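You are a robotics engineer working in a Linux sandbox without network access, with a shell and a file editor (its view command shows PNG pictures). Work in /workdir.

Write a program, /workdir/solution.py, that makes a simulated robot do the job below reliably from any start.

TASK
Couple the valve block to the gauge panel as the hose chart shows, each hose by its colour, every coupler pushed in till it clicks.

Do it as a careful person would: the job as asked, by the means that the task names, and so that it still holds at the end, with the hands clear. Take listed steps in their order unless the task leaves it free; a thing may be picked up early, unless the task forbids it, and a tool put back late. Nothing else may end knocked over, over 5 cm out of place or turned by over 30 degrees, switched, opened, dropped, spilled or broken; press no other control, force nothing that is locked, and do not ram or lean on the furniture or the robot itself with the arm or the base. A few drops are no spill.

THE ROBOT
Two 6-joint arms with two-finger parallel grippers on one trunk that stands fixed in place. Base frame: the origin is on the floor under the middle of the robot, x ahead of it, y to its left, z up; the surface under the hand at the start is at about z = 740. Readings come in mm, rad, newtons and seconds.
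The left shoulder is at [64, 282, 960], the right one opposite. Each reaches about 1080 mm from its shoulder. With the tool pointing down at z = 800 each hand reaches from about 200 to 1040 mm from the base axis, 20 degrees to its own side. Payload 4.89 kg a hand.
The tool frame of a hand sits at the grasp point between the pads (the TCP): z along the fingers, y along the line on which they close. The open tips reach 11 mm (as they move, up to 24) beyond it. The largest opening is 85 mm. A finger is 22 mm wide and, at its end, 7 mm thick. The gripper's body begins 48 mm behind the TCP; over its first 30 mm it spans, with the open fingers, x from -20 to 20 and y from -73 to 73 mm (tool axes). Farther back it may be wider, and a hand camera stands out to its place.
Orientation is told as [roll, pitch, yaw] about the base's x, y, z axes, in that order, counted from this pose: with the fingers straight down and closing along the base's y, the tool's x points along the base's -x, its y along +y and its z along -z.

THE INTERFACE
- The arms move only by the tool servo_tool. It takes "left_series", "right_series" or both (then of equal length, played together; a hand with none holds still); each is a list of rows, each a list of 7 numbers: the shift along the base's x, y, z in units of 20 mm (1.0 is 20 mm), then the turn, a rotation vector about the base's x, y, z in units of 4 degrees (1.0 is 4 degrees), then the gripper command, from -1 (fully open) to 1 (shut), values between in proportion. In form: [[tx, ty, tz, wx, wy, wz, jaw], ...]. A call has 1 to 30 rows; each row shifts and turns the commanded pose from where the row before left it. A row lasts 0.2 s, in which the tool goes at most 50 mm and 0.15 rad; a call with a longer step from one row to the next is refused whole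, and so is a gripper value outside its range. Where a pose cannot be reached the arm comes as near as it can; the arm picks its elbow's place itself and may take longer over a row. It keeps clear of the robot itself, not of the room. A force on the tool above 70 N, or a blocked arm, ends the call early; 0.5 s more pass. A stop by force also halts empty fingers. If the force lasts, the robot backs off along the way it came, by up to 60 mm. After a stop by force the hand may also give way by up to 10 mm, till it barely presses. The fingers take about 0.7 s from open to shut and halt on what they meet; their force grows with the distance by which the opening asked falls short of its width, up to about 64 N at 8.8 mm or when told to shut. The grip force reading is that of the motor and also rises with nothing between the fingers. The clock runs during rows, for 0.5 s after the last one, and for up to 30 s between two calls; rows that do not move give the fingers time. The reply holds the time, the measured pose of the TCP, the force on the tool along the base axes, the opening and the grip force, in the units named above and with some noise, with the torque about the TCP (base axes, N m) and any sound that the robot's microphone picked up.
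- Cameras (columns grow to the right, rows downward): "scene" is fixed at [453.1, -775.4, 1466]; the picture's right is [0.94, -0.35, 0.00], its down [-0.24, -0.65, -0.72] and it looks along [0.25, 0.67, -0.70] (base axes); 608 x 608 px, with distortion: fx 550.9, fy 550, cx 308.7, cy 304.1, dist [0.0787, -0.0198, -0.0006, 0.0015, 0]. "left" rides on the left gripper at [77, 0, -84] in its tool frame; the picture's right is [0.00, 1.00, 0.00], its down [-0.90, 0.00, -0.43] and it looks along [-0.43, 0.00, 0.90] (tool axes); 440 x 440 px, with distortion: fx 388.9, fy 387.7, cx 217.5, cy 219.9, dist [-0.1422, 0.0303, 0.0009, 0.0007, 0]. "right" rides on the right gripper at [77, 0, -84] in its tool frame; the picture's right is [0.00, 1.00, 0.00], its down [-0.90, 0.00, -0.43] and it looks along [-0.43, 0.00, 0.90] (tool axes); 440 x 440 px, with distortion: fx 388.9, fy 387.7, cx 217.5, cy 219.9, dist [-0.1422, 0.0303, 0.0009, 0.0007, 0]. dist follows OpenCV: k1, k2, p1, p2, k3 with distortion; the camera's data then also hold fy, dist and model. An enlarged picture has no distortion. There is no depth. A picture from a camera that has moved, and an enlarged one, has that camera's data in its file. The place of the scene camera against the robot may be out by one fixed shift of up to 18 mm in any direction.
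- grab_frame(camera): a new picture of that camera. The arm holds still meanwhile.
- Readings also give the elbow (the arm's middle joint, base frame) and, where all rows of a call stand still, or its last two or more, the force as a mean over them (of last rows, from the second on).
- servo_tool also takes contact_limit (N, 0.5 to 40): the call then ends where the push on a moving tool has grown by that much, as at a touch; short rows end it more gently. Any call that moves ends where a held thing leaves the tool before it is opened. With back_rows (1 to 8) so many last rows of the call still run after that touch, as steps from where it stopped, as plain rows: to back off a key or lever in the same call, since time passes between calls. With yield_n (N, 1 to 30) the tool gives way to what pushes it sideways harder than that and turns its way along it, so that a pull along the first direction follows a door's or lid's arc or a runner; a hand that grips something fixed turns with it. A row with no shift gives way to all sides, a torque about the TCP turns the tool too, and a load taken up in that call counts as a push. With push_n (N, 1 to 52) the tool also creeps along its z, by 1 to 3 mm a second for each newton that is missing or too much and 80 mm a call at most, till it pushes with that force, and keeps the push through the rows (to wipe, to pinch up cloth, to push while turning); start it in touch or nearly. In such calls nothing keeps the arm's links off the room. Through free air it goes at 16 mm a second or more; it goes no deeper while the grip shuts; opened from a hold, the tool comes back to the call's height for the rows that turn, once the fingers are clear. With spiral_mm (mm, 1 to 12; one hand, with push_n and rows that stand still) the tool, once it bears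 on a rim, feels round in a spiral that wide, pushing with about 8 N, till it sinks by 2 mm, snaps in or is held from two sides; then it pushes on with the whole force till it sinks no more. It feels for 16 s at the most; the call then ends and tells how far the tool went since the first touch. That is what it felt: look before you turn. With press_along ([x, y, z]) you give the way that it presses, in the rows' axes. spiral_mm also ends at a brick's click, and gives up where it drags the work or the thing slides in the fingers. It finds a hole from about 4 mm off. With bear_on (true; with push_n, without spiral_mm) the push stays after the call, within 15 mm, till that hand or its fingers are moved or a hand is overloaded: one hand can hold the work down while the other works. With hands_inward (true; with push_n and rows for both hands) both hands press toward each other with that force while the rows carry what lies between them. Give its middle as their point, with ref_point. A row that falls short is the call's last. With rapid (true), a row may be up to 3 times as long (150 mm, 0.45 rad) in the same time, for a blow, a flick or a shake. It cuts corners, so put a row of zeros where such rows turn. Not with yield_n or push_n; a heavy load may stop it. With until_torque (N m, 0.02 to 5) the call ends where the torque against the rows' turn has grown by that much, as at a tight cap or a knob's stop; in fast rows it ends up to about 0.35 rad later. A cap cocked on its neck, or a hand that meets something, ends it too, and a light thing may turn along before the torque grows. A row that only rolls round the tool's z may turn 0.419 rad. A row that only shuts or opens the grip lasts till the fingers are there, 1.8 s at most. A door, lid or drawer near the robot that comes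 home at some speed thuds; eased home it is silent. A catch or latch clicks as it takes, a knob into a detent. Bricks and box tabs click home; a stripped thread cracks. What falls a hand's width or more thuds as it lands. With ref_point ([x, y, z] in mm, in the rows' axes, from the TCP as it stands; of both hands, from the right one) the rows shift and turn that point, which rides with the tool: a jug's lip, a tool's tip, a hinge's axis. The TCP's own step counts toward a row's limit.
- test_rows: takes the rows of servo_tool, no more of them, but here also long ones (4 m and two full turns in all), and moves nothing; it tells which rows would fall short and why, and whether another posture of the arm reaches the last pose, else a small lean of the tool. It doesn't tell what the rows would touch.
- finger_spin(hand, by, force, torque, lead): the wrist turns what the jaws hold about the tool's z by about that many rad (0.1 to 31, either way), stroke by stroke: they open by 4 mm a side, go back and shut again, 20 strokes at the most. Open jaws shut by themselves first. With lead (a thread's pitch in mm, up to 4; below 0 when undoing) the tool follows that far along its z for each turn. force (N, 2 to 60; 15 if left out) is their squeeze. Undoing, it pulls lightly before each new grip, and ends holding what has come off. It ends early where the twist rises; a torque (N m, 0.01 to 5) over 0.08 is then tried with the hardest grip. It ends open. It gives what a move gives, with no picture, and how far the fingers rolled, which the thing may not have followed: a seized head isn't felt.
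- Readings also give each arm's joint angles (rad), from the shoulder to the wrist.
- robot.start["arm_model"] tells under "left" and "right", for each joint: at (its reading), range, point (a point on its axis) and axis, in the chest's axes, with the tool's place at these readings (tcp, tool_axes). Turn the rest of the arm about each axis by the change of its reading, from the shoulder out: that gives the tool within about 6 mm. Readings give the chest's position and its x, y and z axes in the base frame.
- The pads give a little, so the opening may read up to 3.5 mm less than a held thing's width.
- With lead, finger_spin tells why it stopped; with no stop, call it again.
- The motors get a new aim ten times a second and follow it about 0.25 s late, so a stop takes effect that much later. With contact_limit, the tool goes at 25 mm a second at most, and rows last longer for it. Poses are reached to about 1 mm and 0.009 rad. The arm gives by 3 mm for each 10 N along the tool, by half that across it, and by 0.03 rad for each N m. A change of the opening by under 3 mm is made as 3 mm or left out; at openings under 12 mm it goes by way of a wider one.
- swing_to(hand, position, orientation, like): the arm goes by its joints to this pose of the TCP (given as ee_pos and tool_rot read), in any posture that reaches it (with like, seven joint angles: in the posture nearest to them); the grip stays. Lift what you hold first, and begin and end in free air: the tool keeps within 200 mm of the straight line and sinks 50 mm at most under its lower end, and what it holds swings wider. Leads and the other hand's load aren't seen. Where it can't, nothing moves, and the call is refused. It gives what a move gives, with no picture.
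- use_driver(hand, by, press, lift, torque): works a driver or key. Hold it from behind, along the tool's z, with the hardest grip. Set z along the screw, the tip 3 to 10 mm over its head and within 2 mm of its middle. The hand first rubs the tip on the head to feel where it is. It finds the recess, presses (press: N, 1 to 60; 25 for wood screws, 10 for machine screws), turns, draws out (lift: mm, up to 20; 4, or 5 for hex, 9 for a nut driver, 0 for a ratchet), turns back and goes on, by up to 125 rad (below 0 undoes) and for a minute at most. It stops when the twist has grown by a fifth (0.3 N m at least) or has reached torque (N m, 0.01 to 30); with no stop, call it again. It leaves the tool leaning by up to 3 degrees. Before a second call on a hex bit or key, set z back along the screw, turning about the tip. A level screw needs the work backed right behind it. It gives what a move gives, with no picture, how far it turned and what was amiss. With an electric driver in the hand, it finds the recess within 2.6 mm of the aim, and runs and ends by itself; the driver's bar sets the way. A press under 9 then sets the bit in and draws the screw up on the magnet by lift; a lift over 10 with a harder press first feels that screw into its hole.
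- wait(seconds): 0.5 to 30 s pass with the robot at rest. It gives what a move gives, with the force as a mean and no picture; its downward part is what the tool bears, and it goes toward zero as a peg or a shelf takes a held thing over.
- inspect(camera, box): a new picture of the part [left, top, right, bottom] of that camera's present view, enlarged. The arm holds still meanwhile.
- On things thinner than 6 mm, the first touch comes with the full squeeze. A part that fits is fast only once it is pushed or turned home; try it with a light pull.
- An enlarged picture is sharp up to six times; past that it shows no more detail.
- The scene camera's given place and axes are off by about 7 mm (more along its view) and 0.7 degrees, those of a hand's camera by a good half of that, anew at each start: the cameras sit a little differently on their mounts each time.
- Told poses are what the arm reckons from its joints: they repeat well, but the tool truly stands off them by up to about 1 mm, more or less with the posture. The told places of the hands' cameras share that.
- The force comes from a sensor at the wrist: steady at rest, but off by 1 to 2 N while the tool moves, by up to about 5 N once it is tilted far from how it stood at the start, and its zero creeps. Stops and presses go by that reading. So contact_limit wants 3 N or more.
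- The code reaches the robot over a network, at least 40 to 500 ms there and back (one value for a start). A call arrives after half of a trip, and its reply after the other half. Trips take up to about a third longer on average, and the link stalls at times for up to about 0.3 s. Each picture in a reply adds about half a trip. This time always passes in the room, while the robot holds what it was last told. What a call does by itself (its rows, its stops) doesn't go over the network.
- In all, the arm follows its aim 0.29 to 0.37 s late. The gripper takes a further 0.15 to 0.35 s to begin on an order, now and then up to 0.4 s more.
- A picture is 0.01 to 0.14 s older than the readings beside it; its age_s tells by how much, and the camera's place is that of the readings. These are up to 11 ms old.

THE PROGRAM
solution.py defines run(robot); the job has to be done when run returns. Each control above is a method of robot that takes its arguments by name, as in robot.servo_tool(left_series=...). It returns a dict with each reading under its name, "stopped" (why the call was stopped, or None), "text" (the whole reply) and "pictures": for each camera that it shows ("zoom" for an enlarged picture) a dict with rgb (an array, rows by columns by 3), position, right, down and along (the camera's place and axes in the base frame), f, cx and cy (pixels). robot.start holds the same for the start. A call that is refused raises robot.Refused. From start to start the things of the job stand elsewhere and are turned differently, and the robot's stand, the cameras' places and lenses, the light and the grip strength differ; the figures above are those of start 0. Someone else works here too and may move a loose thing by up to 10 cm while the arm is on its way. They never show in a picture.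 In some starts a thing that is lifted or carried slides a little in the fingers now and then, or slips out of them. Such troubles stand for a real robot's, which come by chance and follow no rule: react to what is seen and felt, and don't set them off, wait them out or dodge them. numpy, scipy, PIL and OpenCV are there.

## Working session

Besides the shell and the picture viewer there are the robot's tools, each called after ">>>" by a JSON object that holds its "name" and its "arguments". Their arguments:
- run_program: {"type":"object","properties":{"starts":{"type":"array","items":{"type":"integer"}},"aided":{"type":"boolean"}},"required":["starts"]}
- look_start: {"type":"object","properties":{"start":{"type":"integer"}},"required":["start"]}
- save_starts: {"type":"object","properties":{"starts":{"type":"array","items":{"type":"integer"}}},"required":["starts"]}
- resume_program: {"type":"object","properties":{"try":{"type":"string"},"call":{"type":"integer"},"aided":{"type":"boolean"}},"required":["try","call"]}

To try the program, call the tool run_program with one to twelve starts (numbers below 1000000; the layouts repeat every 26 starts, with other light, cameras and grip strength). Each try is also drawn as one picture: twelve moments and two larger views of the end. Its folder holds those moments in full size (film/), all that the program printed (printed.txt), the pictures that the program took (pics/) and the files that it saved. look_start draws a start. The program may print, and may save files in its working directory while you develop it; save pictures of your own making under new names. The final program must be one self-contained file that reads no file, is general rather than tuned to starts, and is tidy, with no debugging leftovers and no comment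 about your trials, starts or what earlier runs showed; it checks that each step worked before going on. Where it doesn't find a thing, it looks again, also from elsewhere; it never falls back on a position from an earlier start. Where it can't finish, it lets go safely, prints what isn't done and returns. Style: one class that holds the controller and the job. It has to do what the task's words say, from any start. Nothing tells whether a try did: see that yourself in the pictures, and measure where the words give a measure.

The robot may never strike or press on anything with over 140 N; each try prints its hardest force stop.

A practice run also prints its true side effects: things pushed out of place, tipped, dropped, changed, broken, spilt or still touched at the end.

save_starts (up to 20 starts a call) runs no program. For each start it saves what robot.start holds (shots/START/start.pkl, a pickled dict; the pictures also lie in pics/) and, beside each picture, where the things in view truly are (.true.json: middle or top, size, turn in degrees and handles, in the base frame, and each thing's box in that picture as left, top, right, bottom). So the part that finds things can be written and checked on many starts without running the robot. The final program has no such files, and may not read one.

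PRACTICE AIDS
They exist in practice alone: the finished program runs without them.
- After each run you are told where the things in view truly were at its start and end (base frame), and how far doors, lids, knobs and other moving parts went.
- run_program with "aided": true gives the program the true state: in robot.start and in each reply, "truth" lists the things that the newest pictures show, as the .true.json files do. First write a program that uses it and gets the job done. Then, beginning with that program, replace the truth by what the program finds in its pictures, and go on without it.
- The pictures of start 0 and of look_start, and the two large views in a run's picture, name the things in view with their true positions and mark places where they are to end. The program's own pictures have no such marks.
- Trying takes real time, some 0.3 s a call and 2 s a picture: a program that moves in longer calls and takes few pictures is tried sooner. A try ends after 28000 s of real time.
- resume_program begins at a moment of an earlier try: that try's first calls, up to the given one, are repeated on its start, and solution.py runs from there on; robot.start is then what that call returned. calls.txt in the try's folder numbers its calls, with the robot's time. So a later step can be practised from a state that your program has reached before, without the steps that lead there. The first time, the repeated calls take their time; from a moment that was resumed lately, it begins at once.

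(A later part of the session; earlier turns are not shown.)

>>> {"name": "run_program", "arguments": {"starts": [156,157,158,159,160,161,162,163,164,165,166,167]}}

```text
start 156: the program ran to its end; ended at 1534 s after 723 calls; force stops 0; side effects: none; picture: runs/033_start156/film.png
truly, at the start (base frame, mm): red test hose middle [862.0, -336.0, 743.0]; red coupler middle [711.0, -310.0, 748.0], turned -92.0 degrees; red coupler middle [710.0, -350.0, 748.0], turned -92.0 degrees; blue test hose middle [831.0, 293.0, 745.0]; blue coupler middle [730.0, 409.0, 748.0], turned -126.0 degrees; blue coupler middle [704.0, 377.0, 748.0], turned -132.0 degrees; yellow test hose middle [770.0, 178.0, 743.0]; yellow coupler middle [619.0, 203.0, 748.0], turned -92.0 degrees; yellow coupler middle [616.0, 164.0, 748.0], turned -92.0 degrees; green test hose middle [743.0, -470.0, 743.0]; green coupler middle [590.0, -459.0, 748.0], turned -86.0 degrees; green coupler middle [593.0, -499.0, 748.0], turned -86.0 degrees; black test hose middle [861.0, 318.0, 745.0]; black coupler middle [707.0, 323.0, 748.0], turned -86.0 degrees; black coupler middle [714.0, 284.0, 748.0], turned -90.0 degrees; orange test hose middle [741.0, -259.0, 743.0]
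truly, at the end (base frame, mm): red test hose middle [816.0, 100.0, 843.0]; red coupler middle [698.0, 85.0, 812.0], turned -89.0 degrees; red coupler middle [835.0, -2.0, 804.0], turned 88.0 degrees; blue test hose middle [714.0, 15.0, 826.0]; blue coupler middle [835.0, 106.0, 804.0], turned -34.0 degrees; blue coupler middle [698.0, 39.0, 812.0], turned -163.0 degrees; yellow test hose middle [834.0, 9.0, 850.0]; yellow coupler middle [698.0, -7.0, 812.0], turned -87.0 degrees; yellow coupler middle [836.0, -110.0, 804.0], turned 22.0 degrees; green test hose middle [828.0, -41.0, 911.0]; green coupler middle [698.0, -53.0, 812.0], turned -90.0 degrees; green coupler middle [836.0, 51.0, 804.0], turned 67.0 degrees; black test hose middle [808.0, -73.0, 866.0]; black coupler middle [836.0, -165.0, 804.0], turned -170.0 degrees; black coupler middle [698.0, -99.0, 812.0], turned -92.0 degrees; orange test hose middle [830.0, -166.0, 847.0]
Trouble: the hanging end of the black hose was not found
Trouble: the hanging end of the black hose was not found
Trouble: the left arm could not go on
Trouble: no click at port 2
All six hoses are coupled.

start 157: the program ran to its end; ended at 1538 s after 659 calls; force stops 0; side effects: none; picture: runs/033_start157/film.png
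truly, at the start (base frame, mm): red test hose middle [875.0, -362.0, 745.0]; red coupler middle [714.0, -378.0, 748.0], turned -76.0 degrees; red coupler middle [741.0, -409.0, 748.0], turned -85.0 degrees; blue test hose middle [829.0, 371.0, 743.0]; blue coupler middle [676.0, 360.0, 748.0], turned -78.0 degrees; blue coupler middle [685.0, 321.0, 748.0], turned -78.0 degrees; yellow test hose middle [928.0, 140.0, 743.0]; yellow coupler middle [784.0, 186.0, 748.0], turned -106.0 degrees; yellow coupler middle [773.0, 147.0, 748.0], turned -106.0 degrees; green test hose middle [817.0, -441.0, 744.0]; green coupler middle [679.0, -478.0, 748.0], turned -61.0 degrees; green coupler middle [676.0, -521.0, 748.0], turned -65.0 degrees; black test hose middle [839.0, 226.0, 743.0]; black coupler middle [687.0, 246.0, 748.0], turned -90.0 degrees; black coupler middle [687.0, 206.0, 748.0], turned -90.0 degrees; orange test hose middle [760.0, -157.0, 771.0]
truly, at the end (base frame, mm): red test hose middle [793.0, -88.0, 867.0]; red coupler middle [886.0, -53.0, 804.0], turned 88.0 degrees; red coupler middle [748.0, 35.0, 812.0], turned -86.0 degrees; blue test hose middle [816.0, 105.0, 851.0]; blue coupler middle [748.0, -11.0, 812.0], turned -88.0 degrees; blue coupler middle [886.0, 55.0, 804.0], turned 32.0 degrees; yellow test hose middle [880.0, -39.0, 846.0]; yellow coupler middle [748.0, -57.0, 812.0], turned 48.0 degrees; yellow coupler middle [886.0, -161.0, 804.0], turned -16.0 degrees; green test hose middle [775.0, 8.0, 833.0]; green coupler middle [748.0, -103.0, 812.0], turned -88.0 degrees; green coupler middle [886.0, 1.0, 804.0], turned 124.0 degrees; black test hose middle [798.0, -259.0, 844.0]; black coupler middle [886.0, -215.0, 804.0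], turned 77.0 degrees; black coupler middle [748.0, -149.0, 812.0], turned -93.0 degrees; orange test hose middle [748.0, -129.0, 823.0]
Trouble: the hanging end of the yellow hose was not within reach
Trouble: the hanging end of the yellow hose was not within reach
All six hoses are coupled.

start 158: the program ran to its end; ended at 1583 s after 636 calls; force stops 0; side effects: none; picture: runs/033_start158/film.png
truly, at the start (base frame, mm): red test hose middle [802.0, -351.0, 743.0]; red coupler middle [652.0, -320.0, 748.0], turned -94.0 degrees; red coupler middle [649.0, -360.0, 748.0], turned -94.0 degrees; blue test hose middle [947.0, 301.0, 743.0]; blue coupler middle [796.0, 329.0, 748.0], turned -93.0 degrees; blue coupler middle [794.0, 289.0, 748.0], turned -93.0 degrees; yellow test hose middle [796.0, 146.0, 744.0]; yellow coupler middle [664.0, 147.0, 748.0], turned -113.0 degrees; yellow coupler middle [648.0, 110.0, 748.0], turned -113.0 degrees; green test hose middle [937.0, -402.0, 743.0]; green coupler middle [791.0, -453.0, 748.0], turned -59.0 degrees; green coupler middle [811.0, -488.0, 748.0], turned -59.0 degrees; black test hose middle [805.0, 313.0, 745.0]; black coupler middle [656.0, 342.0, 748.0], turned -91.0 degrees; black coupler middle [655.0, 302.0, 748.0], turned -91.0 degrees; orange test hose middle [794.0, -261.0, 743.0]
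truly, at the end (base frame, mm): red test hose middle [883.0, 95.0, 883.0]; red coupler middle [886.0, -3.0, 804.0], turned 170.0 degrees; red coupler middle [748.0, 85.0, 812.0], turned -90.0 degrees; blue test hose middle [815.0, 156.0, 846.0]; blue coupler middle [748.0, 39.0, 812.0], turned -86.0 degrees; blue coupler middle [886.0, 105.0, 804.0], turned 38.0 degrees; yellow test hose middle [817.0, -123.0, 874.0]; yellow coupler middle [748.0, -7.0, 812.0], turned 135.0 degrees; yellow coupler middle [886.0, -111.0, 804.0], turned -123.0 degrees; green test hose middle [849.0, -72.0, 838.0]; green coupler middle [886.0, 51.0, 804.0], turned 76.0 degrees; green coupler middle [748.0, -53.0, 812.0], turned -91.0 degrees; black test hose middle [791.0, -212.0, 851.0]; black coupler middle [886.0, -165.0, 804.0], turned 49.0 degrees; black coupler middle [748.0, -99.0, 812.0], turned -90.0 degrees; orange test hose middle [866.0, -175.0, 813.0]
Trouble: the fingers met something beside the blue coupler
All six hoses are coupled.

start 159: the program ran to its end; ended at 1423 s after 639 calls; force stops 0; side effects: none; picture: runs/033_start159/film.png
truly, at the start (base frame, mm): red test hose middle [855.0, -369.0, 743.0]; red coupler middle [722.0, -294.0, 748.0], turned -112.0 degrees; red coupler middle [707.0, -331.0, 748.0], turned -112.0 degrees; blue test hose middle [849.0, 541.0, 743.0]; blue coupler middle [712.0, 474.0, 748.0], turned -56.0 degrees; blue coupler middle [734.0, 441.0, 748.0], turned -56.0 degrees; yellow test hose middle [790.0, 298.0, 743.0]; yellow coupler middle [648.0, 240.0, 748.0], turned -60.0 degrees; yellow coupler middle [668.0, 205.0, 748.0], turned -60.0 degrees; green test hose middle [793.0, -472.0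, 743.0]; green coupler middle [654.0, -406.0, 748.0], turned -108.0 degrees; green coupler middle [642.0, -445.0, 748.0], turned -108.0 degrees; black test hose middle [750.0, 403.0, 743.0]; black coupler middle [597.0, 392.0, 748.0], turned -79.0 degrees; black coupler middle [605.0, 353.0, 748.0], turned -79.0 degrees; orange test hose middle [805.0, -221.0, 743.0]
truly, at the end (base frame, mm): red test hose middle [739.0, 12.0, 869.0]; red coupler middle [837.0, 47.0, 804.0], turned 79.0 degrees; blue test hose middle [795.0, 51.0, 837.0]; blue coupler middle [836.0, 155.0, 804.0], turned 35.0 degrees; blue coupler middle [698.0, 89.0, 812.0], turned -93.0 degrees; yellow test hose middle [813.0, 62.0, 836.0]; yellow coupler middle [698.0, 43.0, 812.0], turned -84.0 degrees; yellow coupler middle [836.0, -61.0, 804.0], turned 67.0 degrees; green test hose middle [835.0, -21.0, 840.0]; green coupler middle [836.0, 101.0, 804.0], turned 145.0 degrees; green coupler middle [698.0, -3.0, 812.0], turned -91.0 degrees; black test hose middle [749.0, -160.0, 857.0]; black coupler middle [836.0, -115.0, 804.0], turned 74.0 degrees; black coupler middle [698.0, -49.0, 812.0], turned -91.0 degrees; orange test hose middle [836.0, -112.0, 837.0]; orange coupler middle [836.0, -7.0, 804.0], turned -150.0 degrees
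Trouble: the left arm could not go on
Trouble: no click at port 1
All six hoses are coupled.

start 160: the program ran to its end; ended at 1481 s after 626 calls; force stops 0; side effects: none; picture: runs/033_start160/film.png
truly, at the start (base frame, mm): red test hose middle [900.0, -294.0, 743.0]; red coupler middle [747.0, -296.0, 748.0], turned -82.0 degrees; red coupler middle [752.0, -336.0, 748.0], turned -82.0 degrees; blue test hose middle [871.0, 513.0, 743.0]; blue coupler middle [724.0, 474.0, 748.0], turned -68.0 degrees; blue coupler middle [739.0, 437.0, 748.0], turned -68.0 degrees; yellow test hose middle [795.0, 204.0, 755.0]; yellow coupler middle [648.0, 231.0, 748.0], turned -99.0 degrees; yellow coupler middle [642.0, 191.0, 748.0], turned -99.0 degrees; green test hose middle [834.0, -467.0, 743.0]; green coupler middle [692.0, -410.0, 748.0], turned -104.0 degrees; green coupler middle [682.0, -449.0, 748.0], turned -104.0 degrees; black test hose middle [907.0, 305.0, 743.0]; black coupler middle [761.0, 351.0, 748.0], turned -100.0 degrees; black coupler middle [754.0, 311.0, 748.0], turned -100.0 degrees; orange test hose middle [905.0, -183.0, 743.0]
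truly, at the end (base frame, mm): red test hose middle [791.0, 13.0, 868.0]; red coupler middle [886.0, 47.0, 804.0], turned 83.0 degrees; red coupler middle [748.0, 135.0, 812.0], turned -91.0 degrees; blue test hose middle [834.0, 47.0, 840.0]; blue coupler middle [886.0, 155.0, 804.0], turned 39.0 degrees; blue coupler middle [748.0, 89.0, 812.0], turned -91.0 degrees; yellow test hose middle [901.0, 33.0, 845.0]; yellow coupler middle [886.0, -61.0, 804.0], turned 91.0 degrees; yellow coupler middle [748.0, 43.0, 812.0], turned -90.0 degrees; green test hose middle [893.0, -11.0, 855.0]; green coupler middle [886.0, 102.0, 804.0], turned 144.0 degrees; green coupler middle [748.0, -3.0, 813.0], turned -91.0 degrees; black test hose middle [797.0, -159.0, 845.0]; black coupler middle [886.0, -115.0, 804.0], turned 75.0 degrees; black coupler middle [748.0, -49.0, 812.0], turned -95.0 degrees; orange test hose middle [790.0, -25.0, 814.0]
Trouble: the hanging end of the orange hose was not within reach
All six hoses are coupled.

start 161: the program ran to its end; ended at 1784 s after 909 calls; force stops 0; side effects: none; picture: runs/033_start161/film.png
truly, at the start (base frame, mm): red test hose middle [854.0, -459.0, 745.0]; red coupler middle [740.0, -351.0, 748.0], turned -129.0 degrees; red coupler middle [725.0, -388.0, 748.0], turned -129.0 degrees; blue test hose middle [852.0, 302.0, 747.0]; blue coupler middle [746.0, 412.0, 748.0], turned -133.0 degrees; blue coupler middle [722.0, 380.0, 748.0], turned -129.0 degrees; yellow test hose middle [796.0, 256.0, 746.0]; yellow coupler middle [652.0, 207.0, 748.0], turned -64.0 degrees; yellow coupler middle [669.0, 171.0, 748.0], turned -64.0 degrees; green test hose middle [797.0, -431.0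, 744.0]; green coupler middle [645.0, -442.0, 748.0], turned -78.0 degrees; green coupler middle [652.0, -483.0, 748.0], turned -80.0 degrees; black test hose middle [812.0, 357.0, 743.0]; black coupler middle [661.0, 326.0, 748.0], turned -72.0 degrees; black coupler middle [675.0, 289.0, 748.0], turned -72.0 degrees; orange test hose middle [907.0, -298.0, 743.0]
truly, at the end (base frame, mm): red test hose middle [810.0, 113.0, 815.0]; red coupler middle [698.0, 85.0, 812.0], turned -89.0 degrees; red coupler middle [836.0, -3.0, 804.0], turned 78.0 degrees; blue test hose middle [791.0, -8.0, 826.0]; blue coupler middle [836.0, 105.0, 804.0], turned 49.0 degrees; blue coupler middle [698.0, 39.0, 812.0], turned -93.0 degrees; yellow test hose middle [840.0, 0.0, 845.0]; yellow coupler middle [836.0, -111.0, 804.0], turned 57.0 degrees; yellow coupler middle [699.0, -6.0, 812.0], turned -88.0 degrees; green test hose middle [836.0, -49.0, 901.0]; green coupler middle [836.0, 51.0, 804.0], turned -109.0 degrees; green coupler middle [699.0, -53.0, 812.0], turned 90.0 degrees; black test hose middle [747.0, -211.0, 859.0]; black coupler middle [836.0, -165.0, 804.0], turned 74.0 degrees; black coupler middle [698.0, -99.0, 812.0], turned -97.0 degrees; orange test hose middle [828.0, -167.0, 835.0]
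Trouble: the right arm could not go on
Trouble: the fingers met something beside the blue coupler
Trouble: the fingers met something beside the blue coupler
Trouble: the fingers met something beside the blue coupler
Trouble: the fingers met something beside the black coupler
Trouble: the fingers met something beside the black coupler
Trouble: the fingers met something beside the black coupler
Trouble: the fingers met something beside the black coupler
Trouble: no click at port 2
Trouble: the fingers met something beside the black coupler
Trouble: the fingers met something beside the black coupler
All six hoses are coupled.

start 162: the program ran to its end; ended at 1227 s after 616 calls; force stops 0; side effects: none; picture: runs/033_start162/film.png
truly, at the start (base frame, mm): red test hose middle [758.0, -296.0, 743.0]; red coupler middle [605.0, -291.0, 748.0], turned -84.0 degrees; red coupler middle [609.0, -330.0, 748.0], turned -84.0 degrees; blue test hose middle [882.0, 407.0, 744.0]; blue coupler middle [734.0, 436.0, 748.0], turned -87.0 degrees; blue coupler middle [729.0, 406.0, 748.0], turned -100.0 degrees; yellow test hose middle [813.0, 269.0, 743.0]; yellow coupler middle [661.0, 287.0, 748.0], turned -90.0 degrees; yellow coupler middle [661.0, 247.0, 748.0], turned -90.0 degrees; green test hose middle [856.0, -427.0, 743.0]; green coupler middle [706.0, -395.0, 748.0], turned -95.0 degrees; green coupler middle [703.0, -434.0, 748.0], turned -95.0 degrees; black test hose middle [747.0, 410.0, 744.0]; black coupler middle [599.0, 402.0, 748.0], turned -83.0 degrees; black coupler middle [598.0, 364.0, 748.0], turned -79.0 degrees; orange test hose middle [754.0, -185.0, 743.0]
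truly, at the end (base frame, mm): red test hose middle [808.0, 167.0, 814.0]; red coupler middle [698.0, 135.0, 812.0], turned -81.0 degrees; red coupler middle [836.0, 48.0, 804.0], turned 88.0 degrees; blue test hose middle [808.0, 55.0, 829.0]; blue coupler middle [836.0, 155.0, 804.0], turned 44.0 degrees; blue coupler middle [698.0, 89.0, 812.0], turned -91.0 degrees; yellow test hose middle [812.0, 60.0, 835.0]; yellow coupler middle [698.0, 43.0, 812.0], turned -89.0 degrees; yellow coupler middle [836.0, -60.0, 804.0], turned 63.0 degrees; green test hose middle [827.0, 10.0, 913.0]; green coupler middle [698.0, -3.0, 812.0], turned -90.0 degrees; green coupler middle [836.0, 101.0, 804.0], turned 72.0 degrees; black test hose middle [750.0, -164.0, 849.0]; black coupler middle [836.0, -115.0, 804.0], turned 73.0 degrees; black coupler middle [699.0, -49.0, 812.0], turned -99.0 degrees; orange test hose middle [731.0, 18.0, 838.0]
Trouble: the fingers met something beside the blue coupler
All six hoses are coupled.

start 163: the program ran to its end; ended at 1473 s after 672 calls; force stops 0; side effects: none; picture: runs/033_start163/film.png
truly, at the start (base frame, mm): red test hose middle [883.0, -258.0, 743.0]; red coupler middle [734.0, -223.0, 748.0], turned -96.0 degrees; red coupler middle [730.0, -263.0, 748.0], turned -96.0 degrees; blue test hose middle [955.0, 461.0, 745.0]; blue coupler middle [793.0, 484.0, 748.0], turned -93.0 degrees; blue coupler middle [817.0, 446.0, 748.0], turned -101.0 degrees; yellow test hose middle [808.0, 276.0, 743.0]; yellow coupler middle [666.0, 328.0, 748.0], turned -109.0 degrees; yellow coupler middle [654.0, 291.0, 748.0], turned -109.0 degrees; green test hose middle [800.0, -296.0, 743.0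]; green coupler middle [647.0, -284.0, 748.0], turned -58.0 degrees; green coupler middle [669.0, -318.0, 748.0], turned -58.0 degrees; black test hose middle [834.0, 407.0, 743.0]; black coupler middle [687.0, 428.0, 748.0], turned -89.0 degrees; black coupler middle [677.0, 388.0, 748.0], turned -89.0 degrees; orange test hose middle [833.0, -137.0, 743.0]
truly, at the end (base frame, mm): red test hose middle [869.0, 209.0, 837.0]; red coupler middle [748.0, 185.0, 812.0], turned -88.0 degrees; red coupler middle [886.0, 97.0, 804.0], turned 63.0 degrees; blue test hose middle [858.0, 97.0, 836.0]; blue coupler middle [886.0, 205.0, 804.0], turned 179.0 degrees; blue coupler middle [748.0, 139.0, 812.0], turned -2.0 degrees; yellow test hose middle [836.0, 121.0, 833.0]; yellow coupler middle [748.0, 93.0, 812.0], turned 45.0 degrees; yellow coupler middle [886.0, -11.0, 804.0], turned 57.0 degrees; green test hose middle [863.0, 34.0, 819.0]; green coupler middle [886.0, 151.0, 804.0], turned 93.0 degrees; green coupler middle [748.0, 47.0, 812.0], turned -96.0 degrees; black test hose middle [795.0, -111.0, 850.0]; black coupler middle [886.0, -65.0, 804.0], turned 80.0 degrees; black coupler middle [748.0, 1.0, 812.0], turned -90.0 degrees; orange test hose middle [860.0, -72.0, 810.0]
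Trouble: the hanging end of the blue hose was not within reach
Trouble: the hanging end of the yellow hose was not within reach
All six hoses are coupled.

start 164: the program ran to its end; ended at 1324 s after 570 calls; force stops 0; side effects: none; picture: runs/033_start164/film.png
truly, at the start (base frame, mm): red test hose middle [747.0, -324.0, 743.0]; red coupler middle [594.0, -324.0, 748.0], turned -82.0 degrees; red coupler middle [599.0, -363.0, 748.0], turned -82.0 degrees; blue test hose middle [837.0, 495.0, 743.0]; blue coupler middle [692.0, 447.0, 748.0], turned -64.0 degrees; blue coupler middle [710.0, 411.0, 748.0], turned -64.0 degrees; yellow test hose middle [758.0, 145.0, 744.0]; yellow coupler middle [627.0, 163.0, 748.0], turned -123.0 degrees; yellow coupler middle [605.0, 129.0, 748.0], turned -122.0 degrees; green test hose middle [765.0, -454.0, 743.0]; green coupler middle [617.0, -414.0, 748.0], turned -97.0 degrees; green coupler middle [612.0, -454.0, 748.0], turned -97.0 degrees; black test hose middle [817.0, 229.0, 743.0]; black coupler middle [695.0, 317.0, 748.0], turned -124.0 degrees; black coupler middle [673.0, 284.0, 748.0], turned -124.0 degrees; orange test hose middle [842.0, -263.0, 743.0]
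truly, at the end (base frame, mm): red test hose middle [820.0, 108.0, 834.0]; red coupler middle [699.0, 85.0, 812.0], turned -91.0 degrees; red coupler middle [836.0, -3.0, 804.0], turned 67.0 degrees; blue test hose middle [795.0, -1.0, 837.0]; blue coupler middle [836.0, 105.0, 804.0], turned 48.0 degrees; blue coupler middle [698.0, 39.0, 812.0], turned -95.0 degrees; yellow test hose middle [847.0, -7.0, 845.0]; yellow coupler middle [836.0, -111.0, 804.0], turned 136.0 degrees; yellow coupler middle [698.0, -7.0, 812.0], turned -91.0 degrees; green test hose middle [843.0, -63.0, 852.0]; green coupler middle [836.0, 52.0, 805.0], turned 154.0 degrees; green coupler middle [698.0, -53.0, 812.0], turned -91.0 degrees; black test hose middle [749.0, -212.0, 856.0]; black coupler middle [836.0, -165.0, 804.0], turned 75.0 degrees; black coupler middle [698.0, -99.0, 812.0], turned -95.0 degrees; orange test hose middle [830.0, -165.0, 837.0]
All six hoses are coupled.

start 165: the program ran to its end; ended at 1438 s after 672 calls; force stops 0; side effects: none; picture: runs/033_start165/film.png
truly, at the start (base frame, mm): red test hose middle [918.0, -488.0, 743.0]; red coupler middle [776.0, -430.0, 748.0], turned -105.0 degrees; red coupler middle [766.0, -469.0, 748.0], turned -105.0 degrees; blue test hose middle [948.0, 293.0, 743.0]; blue coupler middle [795.0, 297.0, 748.0], turned -84.0 degrees; blue coupler middle [799.0, 257.0, 748.0], turned -84.0 degrees; yellow test hose middle [892.0, 78.0, 743.0]; yellow coupler middle [747.0, 103.0, 748.0], turned -104.0 degrees; yellow coupler middle [737.0, 64.0, 748.0], turned -104.0 degrees; green test hose middle [806.0, -597.0, 743.0]; green coupler middle [659.0, -555.0, 748.0], turned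 -98.0 degrees; green coupler middle [653.0, -595.0, 748.0], turned -98.0 degrees; black test hose middle [903.0, 184.0, 743.0]; black coupler middle [750.0, 183.0, 748.0], turned -82.0 degrees; black coupler middle [755.0, 144.0, 748.0], turned -82.0 degrees; orange test hose middle [846.0, -369.0, 743.0]
truly, at the end (base frame, mm): red test hose middle [798.0, -142.0, 865.0]; red coupler middle [886.0, -103.0, 804.0], turned 117.0 degrees; red coupler middle [748.0, -15.0, 812.0], turned -96.0 degrees; blue test hose middle [866.0, -89.0, 838.0]; blue coupler middle [886.0, 5.0, 804.0], turned 42.0 degrees; blue coupler middle [748.0, -61.0, 812.0], turned -92.0 degrees; yellow test hose middle [860.0, -80.0, 826.0]; yellow coupler middle [748.0, -107.0, 812.0], turned -92.0 degrees; yellow coupler middle [886.0, -210.0, 804.0], turned 54.0 degrees; green test hose middle [871.0, -175.0, 856.0]; green coupler middle [886.0, -50.0, 804.0], turned 100.0 degrees; green coupler middle [748.0, -153.0, 812.0], turned -91.0 degrees; black test hose middle [798.0, -313.0, 853.0]; black coupler middle [886.0, -265.0, 804.0], turned 80.0 degrees; black coupler middle [749.0, -199.0, 812.0], turned -96.0 degrees; orange test hose middle [798.0, -252.0, 820.0]
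Trouble: the coupler slipped out of the fingers
Trouble: no click at port 2
All six hoses are coupled.

start 166: the program ran to its end; ended at 1230 s after 604 calls; force stops 0; side effects: none; picture: runs/033_start166/film.png
truly, at the start (base frame, mm): red test hose middle [838.0, -338.0, 743.0]; red coupler middle [688.0, -365.0, 748.0], turned -76.0 degrees; red coupler middle [696.0, -391.0, 748.0], turned -71.0 degrees; blue test hose middle [707.0, 426.0, 743.0]; blue coupler middle [555.0, 415.0, 748.0], turned -78.0 degrees; blue coupler middle [563.0, 376.0, 748.0], turned -78.0 degrees; yellow test hose middle [824.0, 196.0, 755.0]; yellow coupler middle [675.0, 196.0, 748.0], turned -64.0 degrees; yellow coupler middle [692.0, 160.0, 748.0], turned -64.0 degrees; green test hose middle [711.0, -443.0, 743.0]; green coupler middle [559.0, -422.0, 748.0], turned -90.0 degrees; green coupler middle [559.0, -462.0, 748.0], turned -90.0 degrees; black test hose middle [755.0, 235.0, 743.0]; black coupler middle [622.0, 312.0, 748.0], turned -112.0 degrees; black coupler middle [607.0, 275.0, 748.0], turned -112.0 degrees; orange test hose middle [711.0, -263.0, 743.0]
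truly, at the end (base frame, mm): red test hose middle [692.0, -38.0, 869.0]; red coupler middle [786.0, -3.0, 804.0], turned 94.0 degrees; blue test hose middle [751.0, -1.0, 834.0]; blue coupler middle [786.0, 105.0, 804.0], turned 41.0 degrees; yellow test hose middle [785.0, -6.0, 849.0]; yellow coupler middle [786.0, -111.0, 804.0], turned -9.0 degrees; green test hose middle [672.0, 55.0, 830.0]; green coupler middle [786.0, 51.0, 804.0], turned 131.0 degrees; black test hose middle [698.0, -210.0, 849.0]; black coupler middle [786.0, -165.0, 804.0], turned 72.0 degrees; orange test hose middle [682.0, -28.0, 835.0]; orange coupler middle [786.0, -57.0, 804.0], turned 138.0 degrees
Trouble: the fingers met something beside the red coupler
All six hoses are coupled.

start 167: the program ran to its end; ended at 1297 s after 640 calls; force stops 0; side effects: none; picture: runs/033_start167/film.png
truly, at the start (base frame, mm): red test hose middle [820.0, -482.0, 743.0]; red coupler middle [674.0, -440.0, 748.0], turned -101.0 degrees; red coupler middle [665.0, -480.0, 748.0], turned -94.0 degrees; blue test hose middle [853.0, 377.0, 743.0]; blue coupler middle [715.0, 310.0, 748.0], turned -56.0 degrees; blue coupler middle [738.0, 277.0, 748.0], turned -56.0 degrees; yellow test hose middle [838.0, 79.0, 743.0]; yellow coupler middle [708.0, 128.0, 748.0], turned -126.0 degrees; yellow coupler middle [685.0, 95.0, 748.0], turned -126.0 degrees; green test hose middle [886.0, -601.0, 743.0]; green coupler middle [746.0, -540.0, 748.0], turned -106.0 degrees; green coupler middle [735.0, -579.0, 748.0], turned -106.0 degrees; black test hose middle [790.0, 246.0, 743.0]; black coupler middle [638.0, 233.0, 748.0], turned -78.0 degrees; black coupler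 middle [646.0, 194.0, 748.0], turned -78.0 degrees; orange test hose middle [741.0, -385.0, 743.0]
truly, at the end (base frame, mm): red test hose middle [744.0, -139.0, 869.0]; red coupler middle [836.0, -103.0, 804.0], turned 98.0 degrees; red coupler middle [698.0, -15.0, 812.0], turned -94.0 degrees; blue test hose middle [795.0, -101.0, 837.0]; blue coupler middle [836.0, 5.0, 804.0], turned 45.0 degrees; blue coupler middle [698.0, -61.0, 812.0], turned -92.0 degrees; yellow test hose middle [846.0, -110.0, 849.0]; yellow coupler middle [836.0, -211.0, 804.0], turned 103.0 degrees; yellow coupler middle [698.0, -107.0, 812.0], turned -92.0 degrees; green test hose middle [845.0, -162.0, 852.0]; green coupler middle [836.0, -49.0, 804.0], turned -159.0 degrees; green coupler middle [698.0, -153.0, 812.0], turned -92.0 degrees; black test hose middle [748.0, -311.0, 859.0]; black coupler middle [836.0, -265.0, 804.0], turned 73.0 degrees; black coupler middle [698.0, -199.0, 812.0], turned -96.0 degrees; orange test hose middle [833.0, -263.0, 838.0]
Trouble: the coupler slipped out of the fingers
All six hoses are coupled.
```

```bash
cd /workdir && cmp core.py solution.py && echo same; ls runs/033_start156 runs/033_start156/film; ls runs/033_start156/pics | tail -12; cat mo.py
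```

```text
same
runs/033_start156:
calls.txt
film
film.png
pics
printed.txt
solution.py

runs/033_start156/film:
00_0s.png
01_38s.png
02_78s.png
03_148s.png
04_211s.png
05_329s.png
06_473s.png
07_680s.png
08_955s.png
09_1124s.png
10_1318s.png
11_1534s.png
700_left.json
700_left.png
701_zoom.json
701_zoom.png
710_left.json
710_left.png
737_left.json
737_left.png
759_right.json
759_right.png
777_right.json
777_right.png
import sys, cv2, numpy as np
# usage: mo.py out cols size files...
out,cols,size=sys.argv[1],int(sys.argv[2]),int(sys.argv[3])
ims=[]
for f in sys.argv[4:]:
    im=cv2.imread(f); h,w=im.shape[:2]; k=size/max(h,w)
    im=cv2.resize(im,None,fx=k,fy=k,interpolation=cv2.INTER_AREA if k<1 else cv2.INTER_CUBIC)
    c=np.zeros((size,size,3),np.uint8); c[:im.shape[0],:im.shape[1]]=im[:size,:size]
    cv2.putText(c,f.split('/')[-1][:-4],(4,14),0,0.45,(0,255,255),1); ims.append(c)
while len(ims)%cols: ims.append(np.zeros_like(ims[0]))
cv2.imwrite(out,np.vstack([np.hstack(ims[i:i+cols]) for i in range(0,len(ims),cols)]))
```

View /workdir/runs/033_start166/film.png

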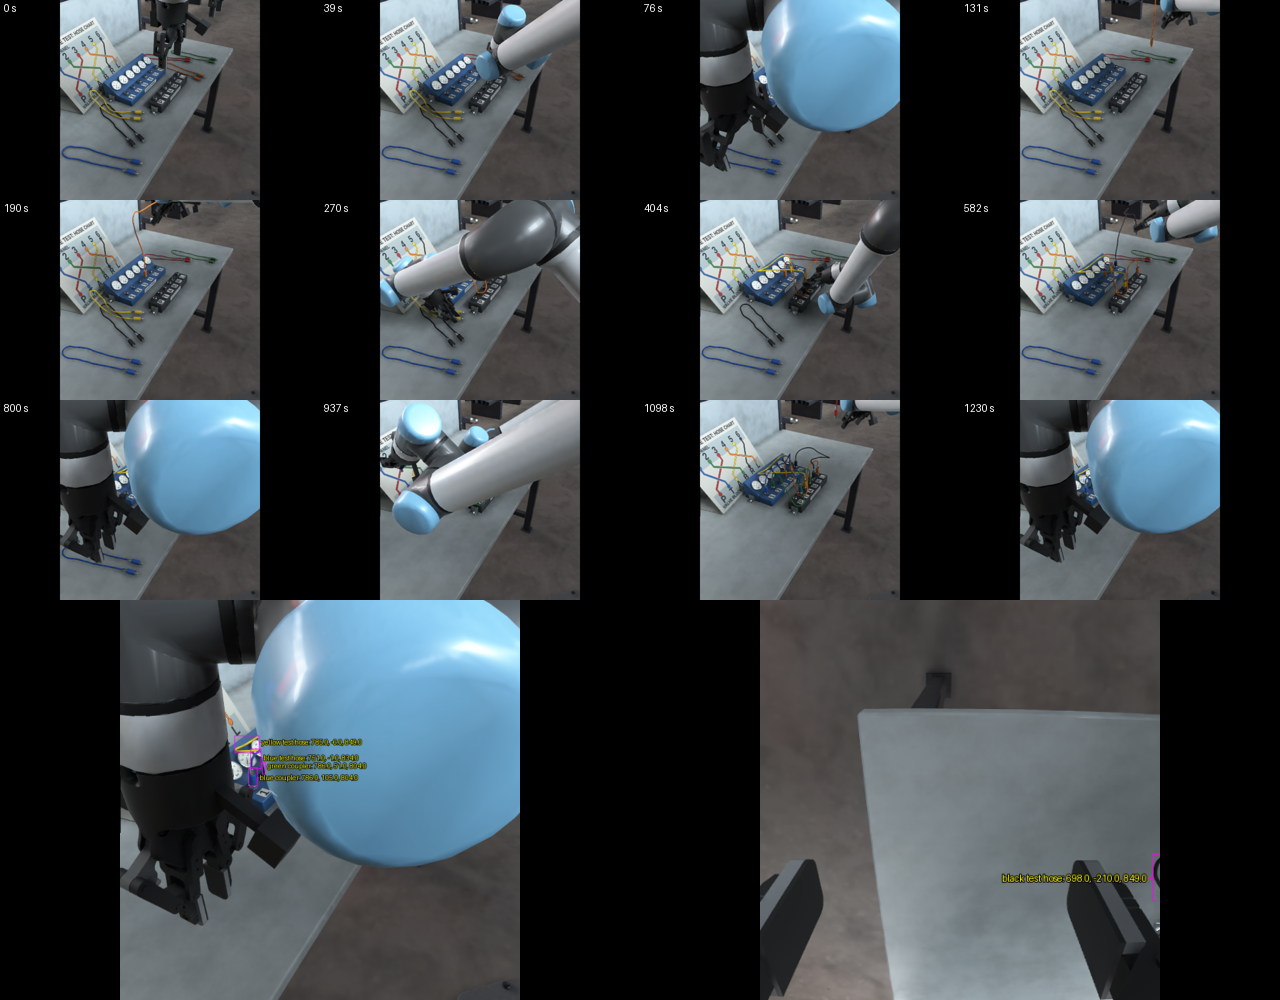

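```bash
cd /workdir && for s in $(seq 156 167); do d=runs/033_start$s; echo "== $s"; tail -14 $d/calls.txt | cut -c1-110 | grep -n grab; ls $d/pics | grep png | sort -n | tail -5 | tr '\n' ' '; echo; done; tail -30 runs/033_start166/calls.txt | cut -c1-200
```

```text
== 156
12:721 1527.3 s grab_frame
701_zoom.png 710_left.png 737_left.png 759_right.png 777_right.png 
== 157
1:646 1514.1 s grab_frame
3:648 1516.5 s grab_frame
6:651 1523.2 s grab_frame
8:653 1526.1 s grab_frame
10:655 1528.9 s grab_frame
12:657 1531.6 s grab_frame
706_right.png 709_right.png 711_right.png 713_right.png 715_right.png 
== 158
1:623 1557.5 s grab_frame
3:625 1560.0 s grab_frame
6:628 1567.2 s grab_frame
8:630 1570.4 s grab_frame
10:632 1573.6 s grab_frame
12:634 1576.5 s grab_frame
684_right.png 687_right.png 689_right.png 691_right.png 693_right.png 
== 159
1:626 1398.5 s grab_frame
3:628 1401.7 s grab_frame
6:631 1408.2 s grab_frame
8:633 1411.0 s grab_frame
10:635 1413.6 s grab_frame
12:637 1416.1 s grab_frame
685_right.png 688_right.png 690_right.png 692_right.png 694_right.png 
== 160
1:613 1456.2 s grab_frame
3:615 1458.5 s grab_frame
6:618 1465.2 s grab_frame
8:620 1468.5 s grab_frame
10:622 1471.2 s grab_frame
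12:624 1473.9 s grab_frame
671_right.png 674_right.png 677_right.png 679_right.png 681_right.png 
== 161
1:896 1763.0 s grab_frame
3:898 1764.8 s grab_frame
6:901 1770.9 s grab_frame
8:903 1773.4 s grab_frame
10:905 1775.6 s grab_frame
12:907 1777.6 s grab_frame
960_left.png 963_left.png 965_left.png 967_left.png 969_left.png 
== 162
1:603 1206.8 s grab_frame
3:605 1208.5 s grab_frame
6:608 1214.4 s grab_frame
8:610 1216.7 s grab_frame
10:612 1218.7 s grab_frame
12:614 1220.6 s grab_frame
659_right.png 662_right.png 664_right.png 667_right.png 669_right.png 
== 163
10:668 1462.4 s grab_frame
12:670 1465.0 s grab_frame
676_zoom.png 684_left.png 708_right.png 725_right.png 727_right.png 
== 164
5:561 1302.5 s grab_frame
7:563 1305.1 s grab_frame
10:566 1312.0 s grab_frame
12:568 1315.1 s grab_frame
597_right.png 615_right.png 617_right.png 620_right.png 622_right.png 
== 165
7:665 1424.3 s grab_frame
9:667 1426.2 s grab_frame
12:670 1432.2 s grab_frame
676_left.png 704_right.png 721_right.png 723_right.png 726_right.png 
== 166
1:591 1208.8 s grab_frame
3:593 1210.9 s grab_frame
6:596 1217.0 s grab_frame
8:598 1219.5 s grab_frame
10:600 1221.7 s grab_frame
12:602 1223.7 s grab_frame
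646_right.png 650_right.png 652_right.png 654_right.png 656_right.png 
== 167
1:627 1278.0 s grab_frame
3:629 1279.6 s grab_frame
6:632 1285.4 s grab_frame
8:634 1287.7 s grab_frame
10:636 1289.8 s grab_frame
12:638 1291.6 s grab_frame
682_right.png 685_right.png 687_right.png 689_right.png 692_right.png 
575 1185.2 s servo_tool
576 1186.4 s servo_tool
577 1187.6 s servo_tool
578 1188.5 s servo_tool
579 1189.9 s servo_tool
580 1191.7 s servo_tool
581 1193.2 s servo_tool
582 1195.2 s servo_tool
583 1197.2 s servo_tool
584 1199.2 s servo_tool
585 1201.2 s servo_tool
586 1202.3 s servo_tool
587 1203.7 s servo_tool
588 1205.3 s servo_tool
589 1206.8 s servo_tool
590 1208.6 s servo_tool
591 1208.8 s grab_frame
592 1210.7 s servo_tool
593 1210.9 s grab_frame
594 1214.2 s servo_tool
595 1216.8 s servo_tool
596 1217.0 s grab_frame
597 1219.2 s servo_tool
598 1219.5 s grab_frame
599 1221.5 s servo_tool
600 1221.7 s grab_frame
601 1223.6 s servo_tool
602 1223.7 s grab_frame
603 1226.1 s servo_tool
604 1229.5 s servo_tool
```

```bash
cd /workdir && cat > endv.py <<'EOF'
import sys, cv2, numpy as np, glob, os, re
# usage: endv.py out rundirs...  : the first two port-check pictures of each try
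ims=[]
for d in sys.argv[2:]:
    calls=[l.split() for l in open(d+'/calls.txt') if re.match(r'\d',l)]
    n=0
    for c in reversed(calls[-18:]):
        if c[3]=='grab_frame': n+=1
    files=sorted([f for f in glob.glob(d+'/pics/*.png') if 'zoom' not in f],key=lambda f:int(os.path.basename(f).split('_')[0]))[-n:]
    for f in (files[0],files[min(2,n-1)]):
        im=cv2.imread(f)[70:330,50:390]
        im=np.clip(im*(200/np.percentile(im,97)),0,255).astype(np.uint8)
        im=cv2.resize(im,None,fx=1.45,fy=1.45,interpolation=cv2.INTER_CUBIC)
        cv2.putText(im,d[-3:]+' '+os.path.basename(f)[:-4],(4,16),0,0.55,(0,255,255),1); ims.append(im)
while len(ims)%4: ims.append(np.zeros_like(ims[0]))
cv2.imwrite(sys.argv[1],np.vstack([np.hstack(ims[i:i+4]) for i in range(0,len(ims),4)]))
EOF
python endv.py v/a.png runs/033_start{156..161}; python endv.py v/b.png runs/033_start{162..167}
```

```text
(no output)
```

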